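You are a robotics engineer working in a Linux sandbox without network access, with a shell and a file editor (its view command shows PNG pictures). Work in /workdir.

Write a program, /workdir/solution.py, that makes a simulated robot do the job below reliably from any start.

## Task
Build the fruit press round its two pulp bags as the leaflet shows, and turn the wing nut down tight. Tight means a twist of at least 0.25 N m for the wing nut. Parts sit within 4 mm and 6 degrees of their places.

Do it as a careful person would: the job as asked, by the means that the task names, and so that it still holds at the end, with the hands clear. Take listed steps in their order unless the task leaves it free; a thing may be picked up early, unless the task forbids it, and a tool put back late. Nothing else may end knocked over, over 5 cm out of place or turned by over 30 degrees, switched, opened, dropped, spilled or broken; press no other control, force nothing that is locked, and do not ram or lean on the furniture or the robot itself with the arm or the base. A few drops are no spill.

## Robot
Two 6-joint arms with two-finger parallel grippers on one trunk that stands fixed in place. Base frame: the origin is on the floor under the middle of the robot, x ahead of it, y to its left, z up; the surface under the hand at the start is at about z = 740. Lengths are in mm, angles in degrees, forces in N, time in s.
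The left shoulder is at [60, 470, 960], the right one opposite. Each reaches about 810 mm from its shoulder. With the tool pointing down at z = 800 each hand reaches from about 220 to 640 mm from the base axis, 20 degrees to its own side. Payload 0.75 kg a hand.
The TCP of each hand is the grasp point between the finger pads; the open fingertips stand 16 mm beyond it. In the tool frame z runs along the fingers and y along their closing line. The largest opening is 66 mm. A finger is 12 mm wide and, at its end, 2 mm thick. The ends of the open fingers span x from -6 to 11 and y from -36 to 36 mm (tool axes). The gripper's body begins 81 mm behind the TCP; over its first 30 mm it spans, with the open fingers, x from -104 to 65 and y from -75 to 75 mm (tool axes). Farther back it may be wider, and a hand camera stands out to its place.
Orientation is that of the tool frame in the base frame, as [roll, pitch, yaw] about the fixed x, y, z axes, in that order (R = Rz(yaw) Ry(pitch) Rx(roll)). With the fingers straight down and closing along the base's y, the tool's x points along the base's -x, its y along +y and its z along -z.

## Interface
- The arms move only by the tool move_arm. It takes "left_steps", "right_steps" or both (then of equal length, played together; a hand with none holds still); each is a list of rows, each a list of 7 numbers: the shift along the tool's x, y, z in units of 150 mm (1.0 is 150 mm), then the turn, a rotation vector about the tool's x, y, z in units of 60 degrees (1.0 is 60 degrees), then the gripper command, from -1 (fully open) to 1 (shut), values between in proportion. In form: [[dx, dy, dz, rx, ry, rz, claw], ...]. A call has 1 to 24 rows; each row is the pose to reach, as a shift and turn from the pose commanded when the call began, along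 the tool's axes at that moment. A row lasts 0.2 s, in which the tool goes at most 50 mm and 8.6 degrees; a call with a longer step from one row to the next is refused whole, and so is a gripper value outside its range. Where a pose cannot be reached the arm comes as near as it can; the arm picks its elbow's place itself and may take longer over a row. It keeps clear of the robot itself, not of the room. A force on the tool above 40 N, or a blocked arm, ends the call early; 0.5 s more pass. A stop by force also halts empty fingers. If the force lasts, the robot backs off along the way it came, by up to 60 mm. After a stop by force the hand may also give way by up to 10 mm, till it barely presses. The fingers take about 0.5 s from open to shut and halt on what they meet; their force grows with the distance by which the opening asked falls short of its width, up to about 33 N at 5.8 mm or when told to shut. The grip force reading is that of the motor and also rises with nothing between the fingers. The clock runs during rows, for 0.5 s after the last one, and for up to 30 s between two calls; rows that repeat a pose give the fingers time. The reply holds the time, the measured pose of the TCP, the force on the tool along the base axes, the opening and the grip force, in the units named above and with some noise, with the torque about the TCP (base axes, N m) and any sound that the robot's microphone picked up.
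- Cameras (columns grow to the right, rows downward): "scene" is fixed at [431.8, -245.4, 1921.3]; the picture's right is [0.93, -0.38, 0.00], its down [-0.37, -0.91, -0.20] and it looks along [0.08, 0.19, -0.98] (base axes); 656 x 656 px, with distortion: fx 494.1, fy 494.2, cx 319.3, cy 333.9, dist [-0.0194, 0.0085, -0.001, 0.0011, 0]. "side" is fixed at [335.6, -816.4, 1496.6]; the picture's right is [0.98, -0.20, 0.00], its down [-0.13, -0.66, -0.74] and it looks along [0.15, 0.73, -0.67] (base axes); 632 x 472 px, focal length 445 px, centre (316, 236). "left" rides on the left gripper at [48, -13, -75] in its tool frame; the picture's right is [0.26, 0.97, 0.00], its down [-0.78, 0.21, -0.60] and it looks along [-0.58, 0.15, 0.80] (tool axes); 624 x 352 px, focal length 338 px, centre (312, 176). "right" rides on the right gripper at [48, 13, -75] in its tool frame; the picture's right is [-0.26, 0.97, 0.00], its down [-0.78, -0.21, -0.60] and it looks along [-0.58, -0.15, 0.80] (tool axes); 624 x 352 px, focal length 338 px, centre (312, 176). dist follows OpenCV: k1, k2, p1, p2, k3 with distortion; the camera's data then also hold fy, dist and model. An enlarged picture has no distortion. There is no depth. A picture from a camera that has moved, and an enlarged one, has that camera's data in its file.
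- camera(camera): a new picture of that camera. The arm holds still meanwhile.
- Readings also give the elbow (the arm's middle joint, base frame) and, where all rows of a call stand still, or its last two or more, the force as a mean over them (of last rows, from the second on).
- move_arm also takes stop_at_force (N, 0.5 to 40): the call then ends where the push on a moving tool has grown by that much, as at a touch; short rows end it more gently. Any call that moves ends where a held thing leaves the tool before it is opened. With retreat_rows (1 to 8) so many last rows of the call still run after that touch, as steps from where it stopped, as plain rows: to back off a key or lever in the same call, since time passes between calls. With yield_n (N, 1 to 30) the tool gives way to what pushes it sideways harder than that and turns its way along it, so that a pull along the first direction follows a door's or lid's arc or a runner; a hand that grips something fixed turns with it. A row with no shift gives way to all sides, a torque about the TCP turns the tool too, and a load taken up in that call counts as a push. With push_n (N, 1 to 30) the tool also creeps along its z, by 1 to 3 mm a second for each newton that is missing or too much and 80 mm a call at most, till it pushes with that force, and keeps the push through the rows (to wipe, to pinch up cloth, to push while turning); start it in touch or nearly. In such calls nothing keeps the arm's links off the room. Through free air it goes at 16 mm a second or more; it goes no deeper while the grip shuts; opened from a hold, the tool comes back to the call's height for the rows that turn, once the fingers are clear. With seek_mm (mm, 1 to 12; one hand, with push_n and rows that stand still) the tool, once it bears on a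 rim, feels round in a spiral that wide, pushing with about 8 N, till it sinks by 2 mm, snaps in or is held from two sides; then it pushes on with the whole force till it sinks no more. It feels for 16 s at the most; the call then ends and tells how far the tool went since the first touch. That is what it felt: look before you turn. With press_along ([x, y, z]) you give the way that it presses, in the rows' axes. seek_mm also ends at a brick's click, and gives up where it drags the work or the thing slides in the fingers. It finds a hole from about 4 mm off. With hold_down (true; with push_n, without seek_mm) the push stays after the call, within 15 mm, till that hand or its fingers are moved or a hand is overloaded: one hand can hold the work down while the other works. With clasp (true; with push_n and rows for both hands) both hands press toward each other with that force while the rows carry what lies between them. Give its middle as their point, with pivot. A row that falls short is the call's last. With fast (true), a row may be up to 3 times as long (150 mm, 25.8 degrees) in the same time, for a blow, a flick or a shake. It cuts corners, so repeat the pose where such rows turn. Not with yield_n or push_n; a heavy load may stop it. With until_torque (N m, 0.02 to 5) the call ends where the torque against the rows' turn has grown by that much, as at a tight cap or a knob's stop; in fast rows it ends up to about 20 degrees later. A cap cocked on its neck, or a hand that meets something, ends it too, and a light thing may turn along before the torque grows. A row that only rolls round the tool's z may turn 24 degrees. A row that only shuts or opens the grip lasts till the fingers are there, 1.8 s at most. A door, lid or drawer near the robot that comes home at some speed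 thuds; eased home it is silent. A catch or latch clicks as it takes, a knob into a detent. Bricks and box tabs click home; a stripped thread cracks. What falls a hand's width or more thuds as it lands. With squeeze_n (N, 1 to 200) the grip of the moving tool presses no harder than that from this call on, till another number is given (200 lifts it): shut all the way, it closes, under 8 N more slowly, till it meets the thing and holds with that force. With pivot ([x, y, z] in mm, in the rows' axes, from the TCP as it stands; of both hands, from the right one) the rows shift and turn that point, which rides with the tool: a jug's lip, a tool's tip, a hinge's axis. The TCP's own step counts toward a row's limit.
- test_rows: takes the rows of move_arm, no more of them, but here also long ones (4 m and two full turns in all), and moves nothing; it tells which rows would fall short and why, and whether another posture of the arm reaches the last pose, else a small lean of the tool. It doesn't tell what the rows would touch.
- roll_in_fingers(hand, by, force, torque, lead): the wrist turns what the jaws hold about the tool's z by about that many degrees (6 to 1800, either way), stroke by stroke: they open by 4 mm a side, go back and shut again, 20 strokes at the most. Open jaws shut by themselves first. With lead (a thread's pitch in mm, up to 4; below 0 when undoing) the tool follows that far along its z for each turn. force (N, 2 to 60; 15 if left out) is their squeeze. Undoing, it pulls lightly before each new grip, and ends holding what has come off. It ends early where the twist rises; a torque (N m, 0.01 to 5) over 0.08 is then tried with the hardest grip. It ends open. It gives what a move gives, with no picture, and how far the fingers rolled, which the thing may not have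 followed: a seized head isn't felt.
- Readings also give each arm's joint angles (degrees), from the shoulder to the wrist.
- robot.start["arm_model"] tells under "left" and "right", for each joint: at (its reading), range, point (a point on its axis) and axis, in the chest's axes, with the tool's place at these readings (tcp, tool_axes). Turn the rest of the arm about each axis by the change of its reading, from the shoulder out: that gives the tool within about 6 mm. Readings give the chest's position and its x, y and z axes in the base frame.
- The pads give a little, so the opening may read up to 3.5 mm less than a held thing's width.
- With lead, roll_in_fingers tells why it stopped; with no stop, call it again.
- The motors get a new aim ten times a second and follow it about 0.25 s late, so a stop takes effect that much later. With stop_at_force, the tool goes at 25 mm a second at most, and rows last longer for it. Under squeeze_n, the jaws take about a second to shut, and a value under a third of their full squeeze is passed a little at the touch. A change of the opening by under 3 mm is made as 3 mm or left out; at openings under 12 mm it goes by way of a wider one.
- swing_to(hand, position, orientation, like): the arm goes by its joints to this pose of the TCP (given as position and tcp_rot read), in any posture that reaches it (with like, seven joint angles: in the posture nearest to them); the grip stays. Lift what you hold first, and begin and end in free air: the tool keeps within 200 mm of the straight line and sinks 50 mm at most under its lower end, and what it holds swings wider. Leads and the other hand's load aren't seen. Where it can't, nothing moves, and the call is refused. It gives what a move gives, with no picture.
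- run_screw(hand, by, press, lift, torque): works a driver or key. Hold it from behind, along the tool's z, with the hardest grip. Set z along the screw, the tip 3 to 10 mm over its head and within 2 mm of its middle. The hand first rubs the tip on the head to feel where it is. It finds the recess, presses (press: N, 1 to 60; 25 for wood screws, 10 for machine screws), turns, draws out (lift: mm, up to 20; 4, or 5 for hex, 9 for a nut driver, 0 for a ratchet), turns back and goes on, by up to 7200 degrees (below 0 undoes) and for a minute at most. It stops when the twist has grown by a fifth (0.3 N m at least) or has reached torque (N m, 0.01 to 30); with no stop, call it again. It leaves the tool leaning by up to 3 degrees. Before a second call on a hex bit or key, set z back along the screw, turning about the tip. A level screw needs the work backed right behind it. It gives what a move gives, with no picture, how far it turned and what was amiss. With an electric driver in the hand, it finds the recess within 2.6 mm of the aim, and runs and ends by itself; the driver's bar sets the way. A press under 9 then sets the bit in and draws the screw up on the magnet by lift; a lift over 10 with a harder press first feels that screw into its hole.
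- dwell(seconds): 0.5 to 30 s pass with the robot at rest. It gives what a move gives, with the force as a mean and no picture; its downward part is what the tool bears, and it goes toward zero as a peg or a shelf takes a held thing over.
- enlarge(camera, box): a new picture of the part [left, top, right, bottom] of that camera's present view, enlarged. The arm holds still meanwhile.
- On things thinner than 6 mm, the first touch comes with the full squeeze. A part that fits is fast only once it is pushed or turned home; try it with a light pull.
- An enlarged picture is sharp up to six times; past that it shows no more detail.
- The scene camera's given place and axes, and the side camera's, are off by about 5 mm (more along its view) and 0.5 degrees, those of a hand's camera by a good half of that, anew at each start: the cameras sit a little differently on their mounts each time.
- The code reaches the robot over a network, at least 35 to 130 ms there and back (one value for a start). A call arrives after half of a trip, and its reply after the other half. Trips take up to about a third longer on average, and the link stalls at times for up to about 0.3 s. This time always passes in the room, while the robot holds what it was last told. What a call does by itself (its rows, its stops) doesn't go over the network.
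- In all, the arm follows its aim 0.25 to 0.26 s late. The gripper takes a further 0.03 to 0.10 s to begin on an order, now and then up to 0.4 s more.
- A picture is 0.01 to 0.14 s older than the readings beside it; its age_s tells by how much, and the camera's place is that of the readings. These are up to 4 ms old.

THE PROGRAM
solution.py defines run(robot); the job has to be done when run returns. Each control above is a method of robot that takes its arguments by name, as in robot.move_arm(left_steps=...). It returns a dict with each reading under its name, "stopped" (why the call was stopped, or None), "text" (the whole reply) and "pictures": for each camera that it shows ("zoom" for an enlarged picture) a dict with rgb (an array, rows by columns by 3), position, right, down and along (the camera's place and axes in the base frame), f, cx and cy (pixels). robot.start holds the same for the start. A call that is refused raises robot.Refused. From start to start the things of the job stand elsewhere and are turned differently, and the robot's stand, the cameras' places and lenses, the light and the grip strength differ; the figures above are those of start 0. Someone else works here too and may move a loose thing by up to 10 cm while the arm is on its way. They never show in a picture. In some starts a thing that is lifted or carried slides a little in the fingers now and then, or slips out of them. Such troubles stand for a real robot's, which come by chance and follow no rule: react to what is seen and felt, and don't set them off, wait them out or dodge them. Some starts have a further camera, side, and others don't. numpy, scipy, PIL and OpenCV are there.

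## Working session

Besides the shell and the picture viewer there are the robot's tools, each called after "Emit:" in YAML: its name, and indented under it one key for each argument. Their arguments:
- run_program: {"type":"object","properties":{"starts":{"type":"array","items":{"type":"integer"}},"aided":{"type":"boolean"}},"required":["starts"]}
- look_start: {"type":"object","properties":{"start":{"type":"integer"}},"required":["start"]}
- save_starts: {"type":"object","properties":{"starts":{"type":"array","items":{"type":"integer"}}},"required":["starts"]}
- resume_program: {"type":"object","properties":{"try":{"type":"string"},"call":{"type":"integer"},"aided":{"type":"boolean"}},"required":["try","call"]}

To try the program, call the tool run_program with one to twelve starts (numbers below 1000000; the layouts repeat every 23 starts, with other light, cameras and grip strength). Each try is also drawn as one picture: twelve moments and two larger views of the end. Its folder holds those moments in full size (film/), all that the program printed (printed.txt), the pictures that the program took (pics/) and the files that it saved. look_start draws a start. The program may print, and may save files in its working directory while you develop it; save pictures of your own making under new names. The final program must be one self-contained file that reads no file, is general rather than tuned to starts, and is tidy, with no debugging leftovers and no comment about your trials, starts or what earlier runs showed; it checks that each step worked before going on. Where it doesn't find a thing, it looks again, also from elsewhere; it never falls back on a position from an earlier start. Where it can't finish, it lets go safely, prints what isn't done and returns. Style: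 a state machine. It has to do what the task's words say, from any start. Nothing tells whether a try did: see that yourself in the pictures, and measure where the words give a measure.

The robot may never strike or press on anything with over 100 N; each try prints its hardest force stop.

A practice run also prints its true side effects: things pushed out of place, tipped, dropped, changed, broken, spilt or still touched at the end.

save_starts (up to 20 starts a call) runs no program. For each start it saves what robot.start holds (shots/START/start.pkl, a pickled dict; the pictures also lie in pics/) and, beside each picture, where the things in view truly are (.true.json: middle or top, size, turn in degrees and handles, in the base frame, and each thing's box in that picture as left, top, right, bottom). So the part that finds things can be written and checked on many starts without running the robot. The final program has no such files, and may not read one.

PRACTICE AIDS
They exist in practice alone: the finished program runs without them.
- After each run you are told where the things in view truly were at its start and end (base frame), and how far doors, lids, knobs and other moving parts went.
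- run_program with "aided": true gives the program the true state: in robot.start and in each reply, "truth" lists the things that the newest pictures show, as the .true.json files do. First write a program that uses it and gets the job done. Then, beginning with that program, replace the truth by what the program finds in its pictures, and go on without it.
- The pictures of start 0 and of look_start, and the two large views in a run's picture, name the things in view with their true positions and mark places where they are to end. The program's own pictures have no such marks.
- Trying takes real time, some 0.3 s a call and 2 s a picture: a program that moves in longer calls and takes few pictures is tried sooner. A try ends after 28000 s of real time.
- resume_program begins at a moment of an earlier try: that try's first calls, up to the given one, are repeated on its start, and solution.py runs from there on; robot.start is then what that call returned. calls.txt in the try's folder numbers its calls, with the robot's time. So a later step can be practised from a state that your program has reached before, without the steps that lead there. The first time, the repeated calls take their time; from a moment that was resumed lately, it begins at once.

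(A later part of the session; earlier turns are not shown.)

```bash
cd /workdir && ls && cat build.sh py && wc -l src/*.py devlog.py
```

```text
build.sh
dev.py
devlog.py
dv.py
exp1.py
exp2.py
exp3.py
exp4.py
exp5.py
exp6.py
exp_arm.py
exp_arm2.py
exp_ba.py
exp_ba2.py
exp_fit.py
kin.py
lib.py
mock0.py
pics
py
runs
shots
solution.py
src
start0
tmp
tools_mont.py
#!/bin/bash
# usage: build.sh [extra dev files]; lib.py = the sources alone, solution.py = sources + extras
cd /workdir; cat src/*.py > lib.py; cat lib.py "$@" > solution.py
#!/bin/bash
export OMP_NUM_THREADS=1 OPENBLAS_NUM_THREADS=1 PYTHONPATH=$PYTHONPATH:/workdir
cd /workdir; cat src/*.py > lib.py.$$ && mv lib.py.$$ lib.py; exec python "$@"
   275 src/10_geometry.py
    40 src/20_kit.py
   104 src/25_parts.py
   343 src/30_vision.py
   136 src/35_finder.py
   200 src/40_arm_model.py
   180 src/45_arm.py
   311 src/50_planner.py
    20 src/55_leaflet.py
   141 src/60_cell.py
   142 src/70_skills.py
   102 src/80_machine.py
   111 devlog.py
  2105 total
```

```bash
cd /workdir && cat src/0*.py src/10_geometry.py src/20_kit.py src/25_parts.py
```

```text
"""Builds the fruit press round its two pulp bags and turns the wing nut down tight.

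Lengths are in mm and angles in degrees. The world frame has its z along the
spindle, its x away from the spout, and the heights of the robot's base frame.
A pose is a 4 x 4 matrix; most functions also take stacks of poses.
"""
import enum
import functools
import itertools

import cv2
import numpy as np
from scipy.spatial import ConvexHull
from scipy.spatial.transform import Rotation

X, Y, Z = np.eye(3)


class Trouble(Exception):
    """A step did not work out."""


# ---------------------------------------------------------------- poses

def unit(v):
    v = np.asarray(v, float)
    return v / (np.linalg.norm(v, axis=-1, keepdims=True) + 1e-12)


def rot(v):
    """Rotation matrices for rotation vectors."""
    v = np.radians(np.asarray(v, float))
    angle = np.linalg.norm(v, axis=-1)[..., None, None]
    K = np.zeros(v.shape + (3,))
    K[..., 2, 1], K[..., 0, 2], K[..., 1, 0] = v[..., 0], v[..., 1], v[..., 2]
    K = K - K.swapaxes(-1, -2)
    return np.eye(3) + np.sinc(angle / np.pi) * K + np.sinc(angle / (2 * np.pi)) ** 2 / 2 * (K @ K)


def pose(R=np.eye(3), p=(0, 0, 0)):
    R, p = np.asarray(R, float), np.asarray(p, float)
    T = np.zeros(np.broadcast_shapes(R.shape[:-2], p.shape[:-1]) + (4, 4))
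    T[..., :3, :3], T[..., :3, 3], T[..., 3, 3] = R, p, 1
    return T


def shift(p):
    return pose(p=p)


def turn(axis, angle):
    return pose(rot(np.multiply.outer(angle, axis)))


def inv(T):
    R = T[..., :3, :3].swapaxes(-1, -2)
    return pose(R, -(R @ T[..., :3, 3:])[..., 0])


def motion(d):
    """The pose for six numbers: a shift and a rotation vector."""
    d = np.asarray(d, float)
    return pose(rot(d[..., 3:]), d[..., :3])


def twist(T):
    """The six numbers of a pose; the inverse of motion."""
    v = Rotation.from_matrix(T[..., :3, :3].reshape(-1, 3, 3)).as_rotvec(degrees=True)
    return np.concatenate([T[..., :3, 3], v.reshape(T.shape[:-2] + (3,))], -1)


def apply(T, points):
    return points @ T[..., :3, :3].swapaxes(-1, -2) + T[..., None, :3, 3]


def heading(angle):
    angle = np.radians(angle)
    return np.stack([np.cos(angle), np.sin(angle), 0 * angle], -1)


def angle_between(a, b):
    return np.degrees(np.arccos(np.clip((unit(a) * unit(b)).sum(-1), -1, 1)))


def between(A, B, parts):
    """Poses on the straight way from A to B."""
    return A @ motion(np.multiply.outer(parts, twist(inv(A) @ B)))


def spread(sigmas):
    return np.diag(np.square(np.asarray(sigmas, float)))


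def carried(covariance, T):
    """The covariance of a small motion of the frame T, told in the frame in which T is given."""
    A = np.kron(np.eye(2), T[:3, :3])
    A[:3, 3:] = np.radians(np.cross(T[:3, 3], T[:3, :3].T).T)
    return A @ covariance @ A.T


# ---------------------------------------------------------------- shapes

class Solids:
    """Convex bodies, each given by its planes and its corners, with a ball that holds it."""
    PLANES, CORNERS = 16, 28

    def __init__(self, planes=np.zeros((0, PLANES, 4)), corners=np.zeros((0, CORNERS, 3)), margin=0.0):
        self.planes, self.corners = planes, corners
        middle = (corners.min(1) + corners.max(1)) / 2
        radius = np.linalg.norm(corners - middle[:, None], axis=2).max(1, initial=0)
        self.balls = np.c_[middle, radius + 2 * max(margin, 3)]
        self.sides = 1 + np.c_[(planes[:, 1:] == planes[:, :1]).all(2), np.ones(len(planes), bool)].argmax(1)

    @classmethod
    def hull(cls, points):
        planes = np.unique(ConvexHull(points).equations.round(4), axis=0)
        assert len(planes) <= cls.PLANES and len(points) <= cls.CORNERS
        return cls(np.resize(planes, (1, cls.PLANES, 4)), np.resize(points, (1, cls.CORNERS, 3)).astype(float))

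    @classmethod
    def prism(cls, outline, low, high):
        return cls.hull(prism(outline, low, high))

    @classmethod
    def box(cls, xs, ys, zs):
        return cls.hull(list(itertools.product(xs, ys, zs)))

    @classmethod
    def union(cls, many):
        many = [cls(), *many]
        return cls(np.concatenate([s.planes for s in many]), np.concatenate([s.corners for s in many]))

    def __add__(self, other):
        return Solids.union([self, other])

    def at(self, T):
        return Solids(self.planes @ inv(T), apply(T, self.corners))

    def grown(self, margin):
        return Solids(self.planes - [0, 0, 0, margin], self.corners, margin)

    def distance(self, points, reach=60.0):
        """How far points lie outside of the bodies (below zero: inside), up to reach."""
        return self.gap(points, 0.0, reach)

    def gap(self, points, radii, most):
        """How far balls about the points are from the bodies, up to most."""
        result = np.broadcast_to(radii + most, points.shape[:-1]).astype(np.float32).ravel()
        columns = np.ones((4, len(result)), np.float32)
        columns[:3] = points.reshape(-1, 3).T
        apart = np.maximum(columns[:3].min(1, initial=1e6) - self.balls[:, :3],
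                           self.balls[:, :3] - columns[:3].max(1, initial=-1e6))
        near = np.linalg.norm(np.maximum(apart, 0), axis=1) < self.balls[:, 3] + np.max(radii) + most
        for planes, sides in zip(self.planes[near].astype(np.float32), self.sides[near]):
            np.minimum(result, (planes[:sides] @ columns).max(0), out=result)
        return result.reshape(points.shape[:-1]) - radii

    def hide(self, points, eye):
        """Which of the points cannot be seen from the eye."""
        rays = points - eye
        length = np.linalg.norm(rays, axis=1, keepdims=True)
        towards = self.balls[:, :3] - eye
        along = rays / length @ towards.T
        radius = self.balls[:, 3]
        ray, body = np.nonzero(((towards ** 2).sum(1) - along ** 2 < radius ** 2)
                               & (along > -radius) & (along < length + radius))
        planes = self.planes[body]
        start = planes[..., :3] @ eye + planes[..., 3]
        rate = (planes[..., :3] @ rays[ray][..., None])[..., 0] + 1e-9
        crossing = -start / rate
        enter = np.where(rate < 0, crossing, 0).max(1, initial=0)
        leave = np.where(rate > 0, crossing, 1).min(1, initial=1)
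        hidden = np.zeros(len(points), bool)
        hidden[ray[enter < leave]] = True
        return hidden


class Edges:
    """Short stretches of edge: middle, half the stretch, and the normals of the faces that meet there."""

    def __init__(self, table):
        self.table = np.reshape(table, (-1, 4, 3))
        self.points, self.halves, self.first, self.second = self.table.swapaxes(0, 1)
        self.sharp = (self.first * self.second).sum(1) < 0.9

    @classmethod
    def line(cls, a, b, first, second, step=7.0):
        a, b = np.asarray(a, float), np.asarray(b, float)
        count = max(1, round(np.linalg.norm(b - a) / step))
        half = (b - a) / count / 2
        return cls([(a + (2 * i + 1) * half, half, first, second) for i in range(count)])

    @classmethod
    def hull(cls, points, step=7.0):
        hull = ConvexHull(points)
        normals = hull.equations[:, :3]
        return cls.union([cls.line(*hull.points[np.delete(hull.simplices[i], k)], normals[i], normals[j], step)
                          for (i, k), j in np.ndenumerate(hull.neighbors)
                          if j > i and normals[i] @ normals[j] < 0.999])

    @classmethod
    def wall(cls, outline, low, high, rims="top foot sides", step=7.0):
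        """The edges of an upright wall; its outline runs anticlockwise, or clockwise round a hole."""
        corners = np.c_[outline, np.zeros(len(outline))]
        after = np.roll(corners, -1, 0)
        normals = unit(np.cross(after - corners, Z))
        lines = []
        for a, b, normal, before in zip(corners, after, normals, np.roll(normals, 1, 0)):
            if "top" in rims:
                lines.append(cls.line(a + high * Z, b + high * Z, Z, normal, step))
            if "foot" in rims:
                lines.append(cls.line(a + low * Z, b + low * Z, -Z, normal, step))
            if "sides" in rims:
                lines.append(cls.line(a + low * Z, a + high * Z, before, normal, step))
        return cls.union(lines)

    @classmethod
    def union(cls, many):
        return cls(np.concatenate([e.table for e in many]))

    def __add__(self, other):
        return Edges.union([self, other])

    def __getitem__(self, which):
        return Edges(self.table[which])

    def __len__(self):
        return len(self.table)

    def at(self, T):
        table = self.table @ T[:3, :3].T
        table[:, 0] += T[:3, 3]
        return Edges(table)

    def facing(self, eye):
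        """Which stretches show as a line from the eye, or from each of a stack of eyes."""
        a = eye @ self.first.T > (self.points * self.first).sum(1)
        b = eye @ self.second.T > (self.points * self.second).sum(1)
        return (a != b) | (a & self.sharp)


def circle(radius, count=32):
    return radius * heading(np.arange(count) * 360 / count)[:, :2]


def oblong(x, y):
    return np.array([(x, y), (-x, y), (-x, -y), (x, -y)]) / 2


def prism(outline, low, high):
    return np.array([(x, y, z) for x, y in outline for z in (low, high)])


def ring(inner, outer, low, high, count):
    """The convex pieces of a ring."""
    a, b = circle(inner, count), circle(outer, count)
    return [prism([a[i - 1], a[i], b[i], b[i - 1]], low, high) for i in range(count)]


def skin(pieces, count):
    """Points spread over the outside of some convex pieces, with their normals."""
    hulls = [ConvexHull(piece) for piece in pieces]
    corners = np.concatenate([hull.points[hull.simplices] for hull in hulls])
    normals = np.concatenate([hull.equations[:, :3] for hull in hulls])
    areas = np.linalg.norm(np.cross(corners[:, 1] - corners[:, 0], corners[:, 2] - corners[:, 0]), axis=1)
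    faces = np.searchsorted(np.cumsum(areas), (np.arange(count) + 0.5) / count * areas.sum())
    points = (np.random.default_rng(0).dirichlet(np.ones(3), count)[:, None] @ corners[faces])[:, 0]
    outside = Solids.union(map(Solids.hull, pieces)).distance(points + 0.5 * normals[faces]) > 0.2
    return points[outside], normals[faces][outside]


def segment(radius, cut, count=14):
    """The outline of a disc beyond a straight cut, about its own middle, with the round side toward x."""
    end = np.degrees(np.arccos(cut / radius))
    return radius * heading(np.linspace(-end, end, count))[:, :2] - [(radius + cut) / 2, 0]


# ---------------------------------------------------------------- the kit

TABLE, MAT, RACK = 740.0, 752.0, 776.0
RING, FLOOR, SLOT_FLOOR, SPINDLE_TOP = 819.0, 819.0, 795.0, 982.0
MAT_OUTLINE = oblong(330, 860) + [-50, 0]
SOCKETS = [oblong(39.4, 19.2) + [38.2 + x, 258.2 + y] for x in (-33, 33) for y in range(-92, 93, 46)]


def decagon(apothem):
    return circle(apothem / np.cos(np.radians(18)), 10)


PRESS = Solids.union([
    Solids.prism(circle(106, 14), 780, 809),
    Solids.prism(decagon(67.8), 800, RING - 1),
    Solids.prism(oblong(28, 30) + [-116, 0], 785, 803),
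    *(Solids.prism(circle(11, 8) + 92 * heading(a)[:2], MAT, 785) for a in (60, 180, 300)),
])
SPINDLE = Solids.prism(circle(7.2, 12), FLOOR, SPINDLE_TOP)
GROUND = Solids.box((-255, 600), (-590, 590), (TABLE - 40, TABLE)) + Solids.prism(MAT_OUTLINE, TABLE - 10, MAT)
RACK_SOLID = Solids.union(Solids.prism(outline, MAT - 10, RACK) for outline in SOCKETS)
BENCH = GROUND + RACK_SOLID
STANDS = PRESS + SPINDLE + RACK_SOLID
FIXTURES = STANDS + GROUND

PRESS_EDGES = Edges.union([
    Edges.wall(decagon(67.8), 0, RING, "top"),
    Edges.wall(decagon(52.6), 0, RING - 1.3, "top"),
    Edges.wall(circle(104, 64), 0, 809, "top", 12),
    Edges.wall(circle(99, 64)[::-1], 0, 809, "top", 12),
    Edges.wall(circle(7, 24), FLOOR + 10, SPINDLE_TOP - 4, "sides", 10),
])
BENCH_EDGES = Edges.union([
    Edges.wall(MAT_OUTLINE, 0, MAT, "top", 16),
    *(Edges.wall(outline, 0, RACK, "top", 14) for outline in SOCKETS),
])
LANDMARKS = PRESS_EDGES + BENCH_EDGES
TABLE_EDGES = Edges.wall(oblong(900, 1180) + [195, 0], 0, TABLE, "top", 30)


# ---------------------------------------------------------------- the loose parts

class Kind:
    """A sort of part, in a frame about its middle whose z is up in the finished press.

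    shape: its convex pieces and its visible edges. weight: in kg. tint: ranges of redness and yellowness
    next to wood. rests: the directions that may point up. twins: the turns that leave it as it is.
    pinches: where the jaws can take it, each as closing line, middle, width and merit.
    """

    def __init__(self, name, count, shape, weight, tint, rests, twins, pinches):
        self.name, self.count, self.weight, self.pinches = name, count, weight, pinches
        self.tint, self.twins = np.array(tint), np.array(twins)
        pieces, self.edges = shape
        self.solids = Solids.union(map(Solids.hull, pieces))
        self.core = self.solids.grown(-0.8 if len(pieces) > 1 else -3.5)
        self.points, self.normals = skin(pieces, 240)
        self.corners = np.unique(np.concatenate(pieces), axis=0)
        self.outline = np.vstack([self.corners, self.edges.points[::max(1, len(self.edges) // 44)]])
        self.dots = np.vstack([self.outline, self.points[::2]])
        self.rests = [self.resting(unit(up)) for up in rests]

    def resting(self, up):
        """The pose in which the part lies on the mat with that side up."""
        R = Rotation.align_vectors([Z], [up])[0].as_matrix()
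        return pose(R, (MAT - (self.corners @ up).min()) * Z)

    def matches(self, view, points):
        """Which of the points show this kind's colour in a view."""
        tints = view.colours(points)[:, None, 1:] - view.wood
        return ((tints > self.tint[:, ::2]) & (tints < self.tint[:, 1::2])).all(2).any(1)


def spins(count, *flips):
    """The turns about z, and the half turns about other axes, that leave a shape as it is."""
    return [turn(Z, 360 * i / count) @ flip
            for flip in (np.eye(4), *(turn(axis, 180) for axis in flips)) for i in range(count)]


def plain(outline, height, rounding):
    """A prism; its rounded edges make it look smaller than it is."""
    piece = prism(outline, -height / 2, height / 2)
    return [piece], Edges.hull(piece * (1 - np.asarray(rounding) / np.ptp(piece, axis=0)))


def bore(radius, low, high, count=12):
    return Edges.wall(circle(radius, count)[::-1], low, high, "top foot")


def sleeve_shape():
    return ring(8, 9.6, -40, 40, 8), Edges.wall(circle(9.4, 16), -40, 40, step=12) + bore(8, -40, 40, 16)


def hoop_shape():
    edges = Edges.wall(circle(71.6, 40), -9.5, 9.5, step=12) + bore(55.8, 5, 9.5, 40)
    return ring(55.8, 72, -9.5, 9.5, 20), edges


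def plate_shape():
    pieces, edges = plain(oblong(72, 34), 12, (0.2, 0.2, 0.8))
    return pieces, edges + Edges.wall(circle(8.5, 12)[::-1], 0, 5.6, "top") + Edges.wall(circle(8.5, 12), -5.6, 0, "foot")


def nut_shape():
    wing = np.array([(x, s * y, z) for x, y, *zs in ((14, 7.2, -7.3, 12.6), (45, 4.9, 7.3, 23))
                     for z in zs for s in (1, -1)])
    pieces = [prism(circle(17, 14), -13, 13), wing, wing * [-1, -1, 1]]
    edges = Edges.union([Edges.wall(circle(17, 20), -13, 13), bore(7.5, -13, 13, 10), *map(Edges.hull, pieces[1:])])
    return pieces, edges[Solids.union(map(Solids.hull, pieces)).distance(edges.points) > -1]


def across_segment(radius, cut, ys, zs):
    """Pinches from the flat to the round side of a segment."""
    widths = [np.sqrt(radius ** 2 - max(abs(y) - 5, 0) ** 2) - cut for y in ys]
    return [(X, ((width + cut - radius) / 2, y, z), width, -abs(y) / 12) for y, width in zip(ys, widths) for z in zs]


WOOD, MIRROR = [(-0.25, 0.25, -0.14, 1)], [(-1, 0.2, -1, 1)]
RED, PULP, IRON = [(0.28, 2, -1, 1), (-0.2, 2, -1, -0.14)], [(-0.08, 0.7, -1, -0.14)], [(-1, 0.0, -1, -0.11)]

SLEEVE = Kind("sleeve", 1, sleeve_shape(), 0.03, MIRROR, [Z, X], spins(18, X),
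              [(X, (0, 0, z), 19, 0) for z in (0, 16, 30)])
STAVE = Kind("stave", 10, plain(oblong(10, 30), 120, 1.05), 0.025, WOOD,
             [X, Z, Y, (1, 0, 1.1), (0, 1, 1.2)], spins(2, X),
             [(Y, (0, 0, z), 30, merit) for z, merit in ((0, 0), (25, 0), (42, 0), (52, 0), (55, -1))]
             + [(X, (0, y, z), 10, -y / 10) for y in (0, 8) for z in (0, 25, 42, 52)])
HOOP = Kind("hoop", 1, hoop_shape(), 0.12, RED, [Z], spins(24),
            [(X, (63.9, 0, z), 16.2, merit) for z, merit in ((-2, 0), (2, -1.5))])
BAG = Kind("bag", 2, plain(segment(50.9, 11.9), 86, (0.7, 3.4, 5.6)), 0.15, PULP, [Z, X, -X], spins(1, X),
           across_segment(50.9, 11.9, (0, 12, -12, 18, -18, 24, -24), (0, 20, 31)))
BOARD = Kind("board", 2, plain(segment(51.7, 8.5), 22, (0.8, 1, 1.1)), 0.05, WOOD,
             [Z, (0.45, 0, 1), (-0.45, 0, 1), (0, 0.45, 1), (0, -0.45, 1)], spins(1, X),
             across_segment(51.7, 8.5, (0, 12, -12, 18, -18, 24, -24), (0, 5))
             + [(Z, (x, y, 0), 22, -1) for x, y in ((10, 0), (-11, 0), (-11, 36), (2, 25))])
BLOCK = Kind("block", 2, plain(oblong(22, 80), 24, 0.8), 0.03, WOOD, [Z, Y], spins(2, X),
             [(axis, y * Y + side * np.cross(axis, Y), width, -y / 30)
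              for axis, width in ((X, 22), (Z, 24)) for y in (0, 18, 31) for side in (0, 4)])
PLATE = Kind("plate", 1, plate_shape(), 0.15, IRON, [Z], spins(2, X),
             [(Y, (x, 0, 0), 34, -x / 15) for x in (0, 14, 27)] + [(Z, (26, 0, 0), 12, -2)])
NUT = Kind("nut", 1, nut_shape(), 0.1, RED, [Z, Y, -Z, (0.4, 0, 1), (0, 0.4, 1)], spins(2),
           [(Y, (0, 0, z), 34, 0) for z in (-5, 0, 5)] + [(Y, (33, 0, 10), 12, -2), (Z, (0, 11, 0), 26, -1)])
KINDS = (HOOP, BAG, NUT, PLATE, SLEEVE, BOARD, BLOCK, STAVE)cat: 'src/0*.py': No such file or directory
```

```bash
cd /workdir && cat src/30_vision.py src/35_finder.py
```

```text
# ---------------------------------------------------------------- pictures

MIX = np.array([[0.33, 0.34, 0.33], [1.2, -1.2, 0], [0, 0.7, -0.7]], np.float32)


def shades(colours):
    """Log brightness, redness and yellowness; a change of light or colour cast only shifts them."""
    return np.log(colours) @ MIX.T


def edginess(slope):
    return slope ** 2 / (slope ** 2 + 0.03 ** 2)


def camera_pose(picture):
    u, _, v = np.linalg.svd(np.column_stack([picture[k] for k in ("right", "down", "along")]))
    return pose(u @ v, picture["position"])


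class View:
    """A picture with its camera's pose in the world, that pose's covariance, and the robot's bodies that cover it."""
    BINS = 8

    def __init__(self, image, T, focal, centre, cover=Solids()):
        self.image, self.T, self.focal, self.cover = image, T, focal, cover
        self.doubt = np.zeros((6, 6))
        self.centre = np.asarray(centre, float)
        self.size = np.array(image.shape[1::-1])
        self.maps = {}

    @classmethod
    def of(cls, picture, T, cover=Solids()):
        image = cv2.GaussianBlur(picture["rgb"].astype(np.float32), (0, 0), 0.7) + 12
        return cls(image, T, picture["f"], (picture["cx"] - 0.5, picture["cy"] - 0.5), cover)

    @classmethod
    def overhead(cls, views, xs, ys, scale=1.3):
        """Pictures taken from one spot, joined into one that looks straight down on a part of the bench."""
        T = pose(np.diag([1, -1, -1]), views[0].eye)
        size = (int((xs[1] - xs[0]) * scale), int((ys[1] - ys[0]) * scale))
        focal = scale * (T[2, 3] - MAT)
        centre = (scale * (T[0, 3] - xs[0]), scale * (ys[1] - T[1, 3]))
        joined = cls(np.zeros((size[1], size[0], 3), np.float32), T, focal, centre, views[0].cover)
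        filled = np.zeros(size[::-1], bool)
        for view in views:
            H = joined.lens @ T[:3, :3].T @ view.T[:3, :3] @ np.linalg.inv(view.lens)
            image = cv2.warpPerspective(view.image, H, size, borderMode=cv2.BORDER_REPLICATE)
            inside = np.pad(np.ones(view.size[::-1] - 6, np.uint8), 3)
            inside = cv2.warpPerspective(inside, H, size, flags=cv2.INTER_NEAREST) > 0
            shared = inside & filled
            if shared.sum() > 500:
                image *= np.median((joined.image[shared] / image[shared])[::7], axis=0)
            joined.image[inside & ~filled] = image[inside & ~filled]
            filled |= inside
        joined.image[~filled] = joined.image[filled][::50].mean(0)
        return joined

    @property
    def eye(self):
        return self.T[:3, 3]

    @property
    def lens(self):
        return np.array([[self.focal, 0, self.centre[0]], [0, self.focal, self.centre[1]], [0, 0, 1]])

    def project(self, points):
        local = (points - self.eye) @ self.T[:3, :3]
        return self.focal * local[..., :2] / np.maximum(local[..., 2:], 1e-3) + self.centre

    def on_level(self, pixels, height):
        """The points at a height that the pixels show."""
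        rays = np.concatenate([(pixels - self.centre) / self.focal, np.ones(pixels.shape[:-1] + (1,))], -1)
        rays = rays @ self.T[:3, :3].T
        return self.eye + rays * ((height - self.eye[2]) / rays[..., 2])[..., None]

    def inside(self, pixels, border=3):
        return ((pixels > border) & (pixels < self.size - 1 - border)).all(-1)

    def sees(self, point, cover=Solids()):
        return self.inside(self.project(point)) and not (self.cover + cover).hide(point[None], self.eye)[0]

    def wood(self):
        """The redness and yellowness of the bench's wood in this picture."""
        tints = shades(self.image[::8, ::8]).reshape(-1, 3)[:, 1:]
        return np.median(tints[tints[:, 1] > np.percentile(tints[:, 1], 60)], axis=0)

    def shown(self, edges, cover=Solids()):
        """Which of the edges (world frame) are in the picture and not hidden."""
        good = edges.facing(self.eye) & self.inside(self.project(edges.points))
        good[good] = ~(self.cover + cover).hide(edges.points[good], self.eye)
        return good

    def colours(self, points):
        pixels = np.clip(self.project(points).round().astype(int), 0, self.size - 1)
        return shades(self.image[pixels[..., 1], pixels[..., 0]])

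    def edge_map(self, level):
        """Edge strength for each direction, shrunk by 2 ** level and widened by one of its cells."""
        if not self.maps:
            image = cv2.transform(cv2.log(self.image), MIX)
            gx, gy = (cv2.Sobel(image, -1, i, 1 - i, scale=1 / 8) for i in (1, 0))
            xx, xy, yy = (cv2.GaussianBlur(cv2.transform(m, np.ones((1, 3), np.float32)), (0, 0), 0.8)
                          for m in (gx * gx, gx * gy, gy * gy))
            slope = np.sqrt(cv2.magnitude(xx - yy, 2 * xy))
            across = cv2.phase(xx - yy, 2 * xy) / 2
            v, u = np.indices(slope.shape, np.float32)
            du, dv = np.cos(across), np.sin(across)
            crest = (slope > 0.008) & (slope >= np.maximum(cv2.remap(slope, u + du, v + dv, cv2.INTER_LINEAR),
                                                           cv2.remap(slope, u - du, v - dv, cv2.INTER_LINEAR)))
            off = np.abs((across[crest][:, None] * self.BINS / np.pi - np.arange(self.BINS)) % self.BINS
                         - self.BINS / 2)
            thin = np.zeros(slope.shape + (self.BINS,), np.uint8)
            thin[crest] = 255 * edginess(slope[crest])[:, None] * np.clip(2.4 - 2 * off, 0, 1)
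            self.maps["thin"] = thin
        if level not in self.maps:
            cell = 2 ** level
            pooled = cv2.dilate(self.maps["thin"], np.ones((cell, cell)), anchor=(0, 0))[::cell, ::cell]
            wide = cv2.dilate(pooled, np.ones((3, 3)))
            soft = cv2.addWeighted(wide, 0.75, cv2.blur(wide, (3, 3)), 0.25, 0)
            self.maps[level] = cv2.addWeighted(soft, 1.0, cv2.blur(wide, (11, 11)), -0.5, 0)
        return self.maps[level]

    def trace(self, edges, poses, own_side):
        """Column, row and direction of each stretch at each pose, and whether it shows."""
        P = (self.lens @ (inv(self.T) @ poses)[:, :3]).astype(np.float32)
        u, v, w = (P[:, :, :3] @ edges.points.T.astype(np.float32) + P[:, :, 3:]).swapaxes(0, 1)
        du, dv, dw = (P[:, :, :3] @ edges.halves.T.astype(np.float32)).swapaxes(0, 1)
        w = np.maximum(w, 1e-3)
        u, v = u / w, v / w
        way = np.rint(np.arctan2(dv - v * dw, du - u * dw) * (self.BINS / np.pi)).astype(int) % self.BINS
        facing = edges.facing(apply(inv(poses), self.eye[None])[:, 0]) if own_side else np.ones(u.shape, bool)
        return u, v, way, facing

    def rate(self, edges, poses, slack, own_side=False):
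        """Summed edge strength and number of stretches for each pose of the edges, to within slack mm."""
        depth = np.linalg.norm(apply(poses[0], edges.points).mean(0) - self.eye)
        level = int(np.clip(round(np.log2(slack * self.focal / depth / 1.5)), 0, 4))
        u, v, way, good = self.trace(edges, poses, own_side)
        good &= (u > 0) & (v > 0) & (u < self.size[0] - 1) & (v < self.size[1] - 1)
        u, v = ((c * good + 0.5).astype(int) >> level for c in (u, v))
        return (self.edge_map(level)[v, u, way] * good).sum(1) / 255, good.sum(1)

    def scan(self, edges, poses, most, known=Solids(), level=2, tile=48):
        """Slides the edges, in each of the poses, over this overhead view; gives the best matches.
        Edges of known bodies count little."""
        cell, pad, height = 2 ** level, 160 >> level, poses[0, 2, 3]
        table = self.edge_map(level)
        rows, columns = table.shape[:2]
        places = self.on_level((np.mgrid[:columns, :rows].T + 0.5) * cell - 0.5, height)
        table = table >> 2 * self.covered(known, cell)[:rows, :columns, None]
        planes = np.pad(np.moveaxis(table, 2, 0), ((0, 1), (pad, pad + tile), (pad, pad + tile)))
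        windows = np.lib.stride_tricks.sliding_window_view(np.ascontiguousarray(planes), (tile, tile), (1, 2))
        best, which = np.zeros((2, rows + tile, columns + tile), np.float32)
        for row, column in itertools.product(range(0, rows, tile), range(0, columns, tile)):
            middle = np.minimum([row + tile // 2, column + tile // 2], [rows - 1, columns - 1])
            u, v, way, good = self.trace(edges, shift(places[tuple(middle)] * [1, 1, 0]) @ poses, True)
            pick = np.argsort(~good, axis=1, kind="stable")[:, :good.sum(1).max()]
            u, v, way, good = (np.take_along_axis(a, pick, 1) for a in (u, v, way, good))
            u, v = ((c + 0.5).astype(int) >> level for c in (u, v))
            total = windows[np.where(good, way, self.BINS), v - middle[0] + row + pad,
                            u - middle[1] + column + pad].sum(1, dtype=np.uint16)
            score = total / (255 * good.sum(1) + 500).astype(np.float32)[:, None, None]
            best[row:row + tile, column:column + tile] = score.max(0)
            which[row:row + tile, column:column + tile] = score.argmax(0)
        smooth = cv2.GaussianBlur(best[:rows, :columns], (0, 0), 0.7)
        v, u = np.nonzero((smooth == cv2.dilate(smooth, np.ones((5, 5)))) & (smooth > 0.12))
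        order = np.argsort(-smooth[v, u])[:most]
        v, u = v[order], u[order]
        return shift(places[v, u] * [1, 1, 0]) @ poses[which[v, u].astype(int)]

    def covered(self, solids, cell):
        """A mask, shrunk by cell, of what the bodies cover in the picture."""
        mask = np.zeros(self.size[::-1] // cell + 1, np.uint8)
        for corners in solids.corners:
            outline = cv2.convexHull(np.rint((self.project(corners) + 0.5) / cell - 0.5).astype(np.int32))
            cv2.fillConvexPoly(mask, outline, 1)
        return cv2.dilate(mask, np.ones((3, 3)))

    def probe(self, edges, slack):
        """For each stretch (world frame): its normal in the picture, the offset in pixels of the likeliest
        edge along that normal, and how clear that edge is."""
        middle = self.project(edges.points)
        half = self.project(edges.points + edges.halves) - middle
        normal = unit(half[:, ::-1] * [1, -1])
        slack = np.maximum(slack * self.focal / np.linalg.norm(edges.points - self.eye, axis=1), 1.0)[:, None]
        reach = int(min(2.2 * slack.max(), 30)) + 2
        steps = np.arange(-reach, reach + 1.0)
        grid = (middle[:, None, None] + np.linspace(-0.7, 0.7, 4)[:, None, None] * half[:, None, None]
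                + steps[:, None] * normal[:, None, None]).astype(np.float32).reshape(len(middle), -1, 2)
        strip = cv2.remap(self.image, grid, None, cv2.INTER_LINEAR, borderMode=cv2.BORDER_REPLICATE)
        strip = strip.reshape(len(middle), 4, -1, 3).sum(1)
        change = (strip[:, 2:] - strip[:, :-2]) / strip.mean(1, keepdims=True) @ MIX.T
        slope = np.sqrt(np.einsum("ijk,ijk->ij", change, change)) / 2
        low, mid, high = slope[:, :-2], slope[:, 1:-1], slope[:, 2:]
        offset = steps[2:-2] + np.clip((high - low) / (4 * mid - 2 * low - 2 * high + 1e-9), -0.5, 0.5)
        clear = edginess(mid) * ((mid >= low) & (mid >= high))
        best = np.arange(len(middle)), (clear * mid ** 0.25 * np.exp(-0.5 * (offset / slack) ** 2)).argmax(1)
        return normal, offset[best], clear[best] * np.exp(-0.5 * (offset[best] / slack[:, 0]) ** 2)


class Fit:
    """Moves a set of edges until they lie on the edges in some views.

    The pose is frame @ motion(d) @ inv(frame) @ start, where d has the given covariance beforehand.
    """

    def __init__(self, edges, start, views, frame, covariance, cover=Solids(), body=Solids()):
        self.edges, self.views, self.frame, self.covariance = edges, views, frame, covariance
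        self.cover, self.body = cover, body
        self.local = inv(frame) @ start
        self.prior = np.linalg.inv(covariance)
        self.d, self.information = np.zeros(6), np.zeros((6, 6))
        self.support = self.count = 0.0

    @property
    def pose(self):
        return self.frame @ motion(self.d) @ self.local

    @property
    def quality(self):
        return self.support / (self.count + 2)

    @property
    def merit(self):
        return self.support - 0.25 * self.count - 0.3 * self.d @ self.prior @ self.d

    @property
    def doubt(self):
        """The covariance of d that is left after the fit."""
        return np.linalg.inv(self.information + self.prior)

    def seen(self, least=3):
        T = self.pose
        placed, cover = self.edges.at(T), self.cover + self.body.at(T)
        pairs = [(view, self.edges[view.shown(placed, cover)]) for view in self.views]
        return [(view, edges) for view, edges in pairs if len(edges) >= least]

    def search(self, slacks, count=600, keep=4):
        """Random trials that close in on the best poses; gives a few distinct values of d."""
        random = np.random.default_rng(0)
        root = np.linalg.cholesky(self.covariance)
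        seen = [(view, edges[::1 + len(edges) // 160]) for view, edges in self.seen()]
        total = sum(len(edges) for _, edges in seen) + 1
        trials = np.vstack([np.linalg.solve(root, self.d), random.normal(size=(3 * count, 6))])
        for slack, scatter in zip(slacks, (0.4, 0.25, 0.15, 0.08, 0.05)):
            poses = self.frame @ motion(trials @ root.T) @ self.local
            score = sum((view.rate(edges, poses, slack)[0] / total for view, edges in seen),
                        -0.003 * (trials ** 2).sum(1))
            elite = trials[np.argsort(-score)[:24]]
            trials = np.vstack([elite, np.repeat(elite, count // 24, 0)])
            trials[24:] += scatter * random.normal(size=trials[24:].shape) * (random.random(trials[24:].shape) < 0.6)
        places = apply(self.frame @ motion(elite @ root.T) @ self.local, self.edges.points[::7])
        chosen = []
        for i, place in enumerate(places):
            if all(np.abs(place - places[j]).max() > 2 * slacks[-1] for j in chosen):
                chosen.append(i)
        return elite[chosen[:keep]] @ root.T

    def linearise(self, view, edges, d, slack):
        """The normal equations for one view, with its summed edge strength."""
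        F = self.frame @ motion(d)
        placed = edges.at(F @ self.local)
        normal, offset, weight = view.probe(placed, slack)
        ray = (placed.points - view.eye) @ view.T[:3, :3]
        scale = view.focal / ray[:, 2]
        push = np.c_[normal, -(normal * ray[:, :2]).sum(1) / ray[:, 2]] @ view.T[:3, :3].T * scale[:, None]
        push, lever = push @ self.frame[:3, :3], (placed.points - F[:3, 3]) @ self.frame[:3, :3]
        J = np.hstack([push, np.radians(np.cross(lever, push))])
        weighted = J.T * (weight / (0.5 ** 2 + (0.25 * scale) ** 2) / 4)
        return weighted @ J, weighted @ offset, weight.sum()

    def refine(self, slacks):
        """Gauss-Newton steps on the offsets to the nearest edges, with a search width for each step.
        Each view may stray from the others as far as its camera's pose is in doubt."""
        strays = {view: np.zeros(6) for view in self.views}
        doubts = {view: carried(view.doubt, inv(self.frame) @ view.T) for view in self.views}
        for step, slack in enumerate(slacks):
            if step % 3 == 0:
                seen = self.seen()
            terms, self.support, self.count = {}, 0.0, sum(len(edges) for _, edges in seen)
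            for view, edges in seen:
                H, g, support = self.linearise(view, edges, self.d + strays[view], slack)
                K = np.linalg.inv(np.eye(6) + H @ doubts[view])
                terms[view] = K @ H, K @ (g + H @ strays[view])
                self.support += support
            self.information = sum((H for H, _ in terms.values()), np.zeros((6, 6)))
            change = np.linalg.solve(self.information + self.prior, sum(g for _, g in terms.values()) - self.prior @ self.d)
            self.d = self.d + change
            strays.update({view: doubts[view] @ (g - H @ change) for view, (H, g) in terms.items()})
        return self

    def solve(self, coarse, fine=(3, 2, 1.4, 1, 0.7, 0.5, 0.5), count=600, keep=4):
        """Searches coarsely, refines each find, and keeps the best."""
        results = []
        for self.d in [self.d, *self.search(coarse, count, keep)]:
            self.refine(fine)
            results.append((self.merit, self.d, self.information, self.support, self.count))
        _, self.d, self.information, self.support, self.count = max(results, key=lambda r: r[0])
        return self

    def shake(self, rounds=4):
        """Tries poses that the edges hardly tell from this one, and keeps the best."""
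        values, vectors = np.linalg.eigh(self.doubt)
        best = (self.merit, self.d, self.information, self.support, self.count)
        for i, step in itertools.islice(itertools.product((5, 4, 3), (-12, 12)), rounds):
            self.d = best[1] + step * np.sqrt(values[i]) * vectors[:, i]
            self.refine((2.5, 2, 1.4, 1, 0.7, 0.5))
            if self.merit > best[0]:
                best = (self.merit, self.d, self.information, self.support, self.count)
        _, self.d, self.information, self.support, self.count = best
        return self


def locate_camera(view, cover=Solids()):
    """Corrects a view's pose by the fixed things that it shows; gives the fit, or None if it is not clear."""
    doubt, view.doubt = view.doubt, np.zeros((6, 6))
    covariance = 2 * doubt + spread([0.7] * 3 + [0.2] * 3)
    reach = np.linalg.norm(view.eye - MAT * Z)
    blur = np.sqrt(np.trace(covariance[:3, :3]) + np.trace(covariance[3:, 3:]) * (np.radians(reach) / 2) ** 2)
    fit = Fit(LANDMARKS, np.eye(4), [view], view.T, covariance, cover, FIXTURES.grown(-0.8))
    if blur > 8:
        fit.solve([s for s in (12, 8, 5, 3, 2) if s < blur], (4, 3, 2, 2, 1.4, 1, 1, 0.7, 0.5), 1200, 8).shake()
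    else:
        fit.solve((3, 2), count=240, keep=2)
    if fit.quality < 0.6 or fit.count < 25:
        view.doubt = doubt
        return None
    view.T, view.doubt = inv(fit.pose) @ view.T, fit.doubt
    return fit


def find_kit(picture):
    """The base frame's pose in the world, from a picture of the scene camera."""
    view = View.overhead([View.of(picture, camera_pose(picture))], (150, 1000), (-800, 800), 0.7)
    rim = Edges.union(Edges.wall(circle(radius, 40), 0, 0, "top", 20) for radius in (104, 69))
    centres = view.scan(rim, shift([812 * Z]), 5, level=0, tile=200)[:, :3, 3] * [1, 1, 0]
    poses = (shift(centres)[:, None] @ turn(Z, np.arange(0, 360, 1.0))).reshape(-1, 4, 4)
    if not len(poses):
        raise Trouble("the press is not in view")
    return inv(poses[view.rate(LANDMARKS[LANDMARKS.first[:, 2] > 0.9][::3], poses, 4)[0].argmax()])


# ---------------------------------------------------------------- finding the parts

class Part:
    def __init__(self, kind, T, quality=1.0):
        self.kind, self.pose, self.quality = kind, T, quality

    @property
    def solids(self):
        return self.kind.solids.at(self.pose)

    @property
    def middle(self):
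        return self.pose[:3, 3]

    @property
    def points(self):
        return apply(self.pose, np.vstack([self.kind.points, self.kind.edges.points]))


def bodies(parts):
    return Solids.union(part.solids for part in parts)


def on_bench(points):
    return (points[..., 0] > -262) & (points[..., 0] < 300) & (np.abs(points[..., 1]) < 590)


def fit_part(kind, T, views, cover, sigmas=(3, 3, 3, 5, 5, 4), coarse=(4, 3, 2)):
    views = [view for view in views if view.inside(view.project(T[:3, 3]), -60)]
    return Fit(kind.edges, T, views, shift(T[:3, 3]), spread(sigmas), cover, kind.core).solve(coarse, count=200, keep=2)


def tinted(part, views, cover):
    """The share of a part's faces that show its colour."""
    points, normals = apply(part.pose, part.kind.points), part.kind.normals @ part.pose[:3, :3].T
    cover, matches = cover + part.solids.grown(-1), [[False]]
    for view in views:
        good = ((unit(view.eye - points) * normals).sum(1) > 0.3) & view.inside(view.project(points))
        good[good] = ~(view.cover + cover).hide(points[good], view.eye)
        matches.append(part.kind.matches(view, points[good]))
    return np.concatenate(matches).mean()


class Finder:
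    """Explains the edges in an overhead view and some close views by parts, one after the other."""
    SURE, LIKELY = 0.57, 0.44

    def __init__(self, top, views, parts):
        self.top, self.views, self.parts = top, [top, *views], []
        self.solids = Solids()
        self.claimed = [np.zeros(view.size[::-1], np.uint8) for view in self.views]
        self.claim(LANDMARKS + TABLE_EDGES)
        for part in parts:
            self.accept(part)

    def claim(self, edges):
        for view, mask in zip(self.views, self.claimed):
            shown = edges[view.shown(edges, (STANDS + self.solids).grown(-1))]
            ends = view.project(shown.points[:, None] + shown.halves[:, None] * [[1], [-1]])
            cv2.polylines(mask, ends.round().astype(np.int32), False, 1, 3)

    def accept(self, part):
        self.parts.append(part)
        self.solids += part.solids
        self.claim(part.kind.edges.at(part.pose))

    def oddness(self, kind, poses):
        """By how many mm a part would sink into the bench, or float over what it might lie on."""
        points = apply(poses, kind.outline)
        gap = BENCH.distance(points, 30).min(-1)
        return np.maximum(-gap - 1, 0) + 0.5 * np.maximum(np.minimum(gap, self.solids.distance(points, 30).min(-1)) - 1, 0)

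    def guesses(self, kind, most):
        """Likely poses of a kind of part, the best first."""
        top, known, random = self.top, STANDS + self.solids, np.random.default_rng(0)
        turns = turn(Z, np.arange(0, 360 if len(kind.twins) == 2 else 180, 7.5))[:1 if kind is HOOP else None]
        edges = kind.edges[random.permutation(len(kind.edges))[:70]]
        results = []
        for order, rest in enumerate(kind.rests):
            if rest[2, 3] > MAT + 55:
                found = top.scan(kind.edges, turns @ rest, 4 * most, level=1, tile=64)
                scatter, heights = [2, 2, 0, 1, 1, 9], [0, -12]
            else:
                found = top.scan(kind.edges, turns @ rest, most, known)
                scatter, heights = [1.5, 1.5, 0, 7, 7, 3], [0, -12, 0, -5, 10, -12, -3, 24, 5, 16]
            for T in found[on_bench(found[:, :3, 3])]:
                if kind.matches(top, apply(T, kind.points[::6])).mean() < 0.3:
                    continue
                ray = (top.eye - T[:3, 3]) / (top.eye - T[:3, 3])[2]
                change = random.normal(size=(80, 6)) * scatter * (random.random((80, 6)) < 0.45)
                change[:10] = 0
                change[:, :3] += np.outer(np.resize(heights, 80), ray)
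                trials = shift(T[:3, 3]) @ motion(change) @ pose(T[:3, :3])
                views = [view for view in self.views if view is top or view.sees(T[:3, 3], PRESS)]
                support, count = np.sum([view.rate(edges, trials, 3, True) for view in views], axis=0)
                score = support / (count + 15) - 0.012 * self.oddness(kind, trials) - 0.01 * order
                results.append((score.max(), trials[score.argmax()]))
        return [T for _, T in sorted(results, key=lambda result: -result[0])]

    def judge(self, part):
        """How well a part explains edges that nothing else does; zero if it cannot be there."""
        cover = STANDS + self.solids
        if (FIXTURES + self.solids).distance(part.points, 0).clip(-6, -2).mean() < -2.25:
            return 0.0
        if tinted(part, self.views, cover) < 0.55:
            return 0.0
        edges, support, count = part.kind.edges.at(part.pose), 0.0, 15.0
        for view, mask in zip(self.views, self.claimed):
            shown = edges[view.shown(edges, cover + part.kind.core.at(part.pose))]
            if len(shown):
                u, v = view.project(shown.points).round().astype(int).T
                weight = 1 - 0.9 * mask[v, u]
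                support, count = support + weight @ view.probe(shown, 0.7)[2], count + weight.sum()
        return support / count - 0.01 * self.oddness(part.kind, part.pose)

    def find(self, kind, wanted):
        """Up to so many more parts of a kind."""
        before, doubtful = len(self.parts), []
        for T in self.guesses(kind, 12 + 3 * wanted):
            if len(self.parts) - before == wanted or len(doubtful) > 4 + wanted:
                break
            hidden = self.solids.grown(3).hide(apply(T, kind.points[::4]), self.top.eye).mean()
            if hidden > 0.75 or (FIXTURES.distance(apply(T, kind.points), 0) < -4).mean() > 0.3:
                continue
            part = Part(kind, fit_part(kind, T, self.views, STANDS + self.solids).pose)
            part.quality = self.judge(part)
            (self.accept if part.quality > self.SURE else doubtful.append)(part)
        while doubtful and len(self.parts) - before < wanted:
            for part in doubtful:
                part.quality = self.judge(part)
            doubtful = sorted((part for part in doubtful if part.quality > self.LIKELY), key=lambda part: part.quality)
            if doubtful:
                self.accept(doubtful.pop())
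        return self.parts[before:]
```

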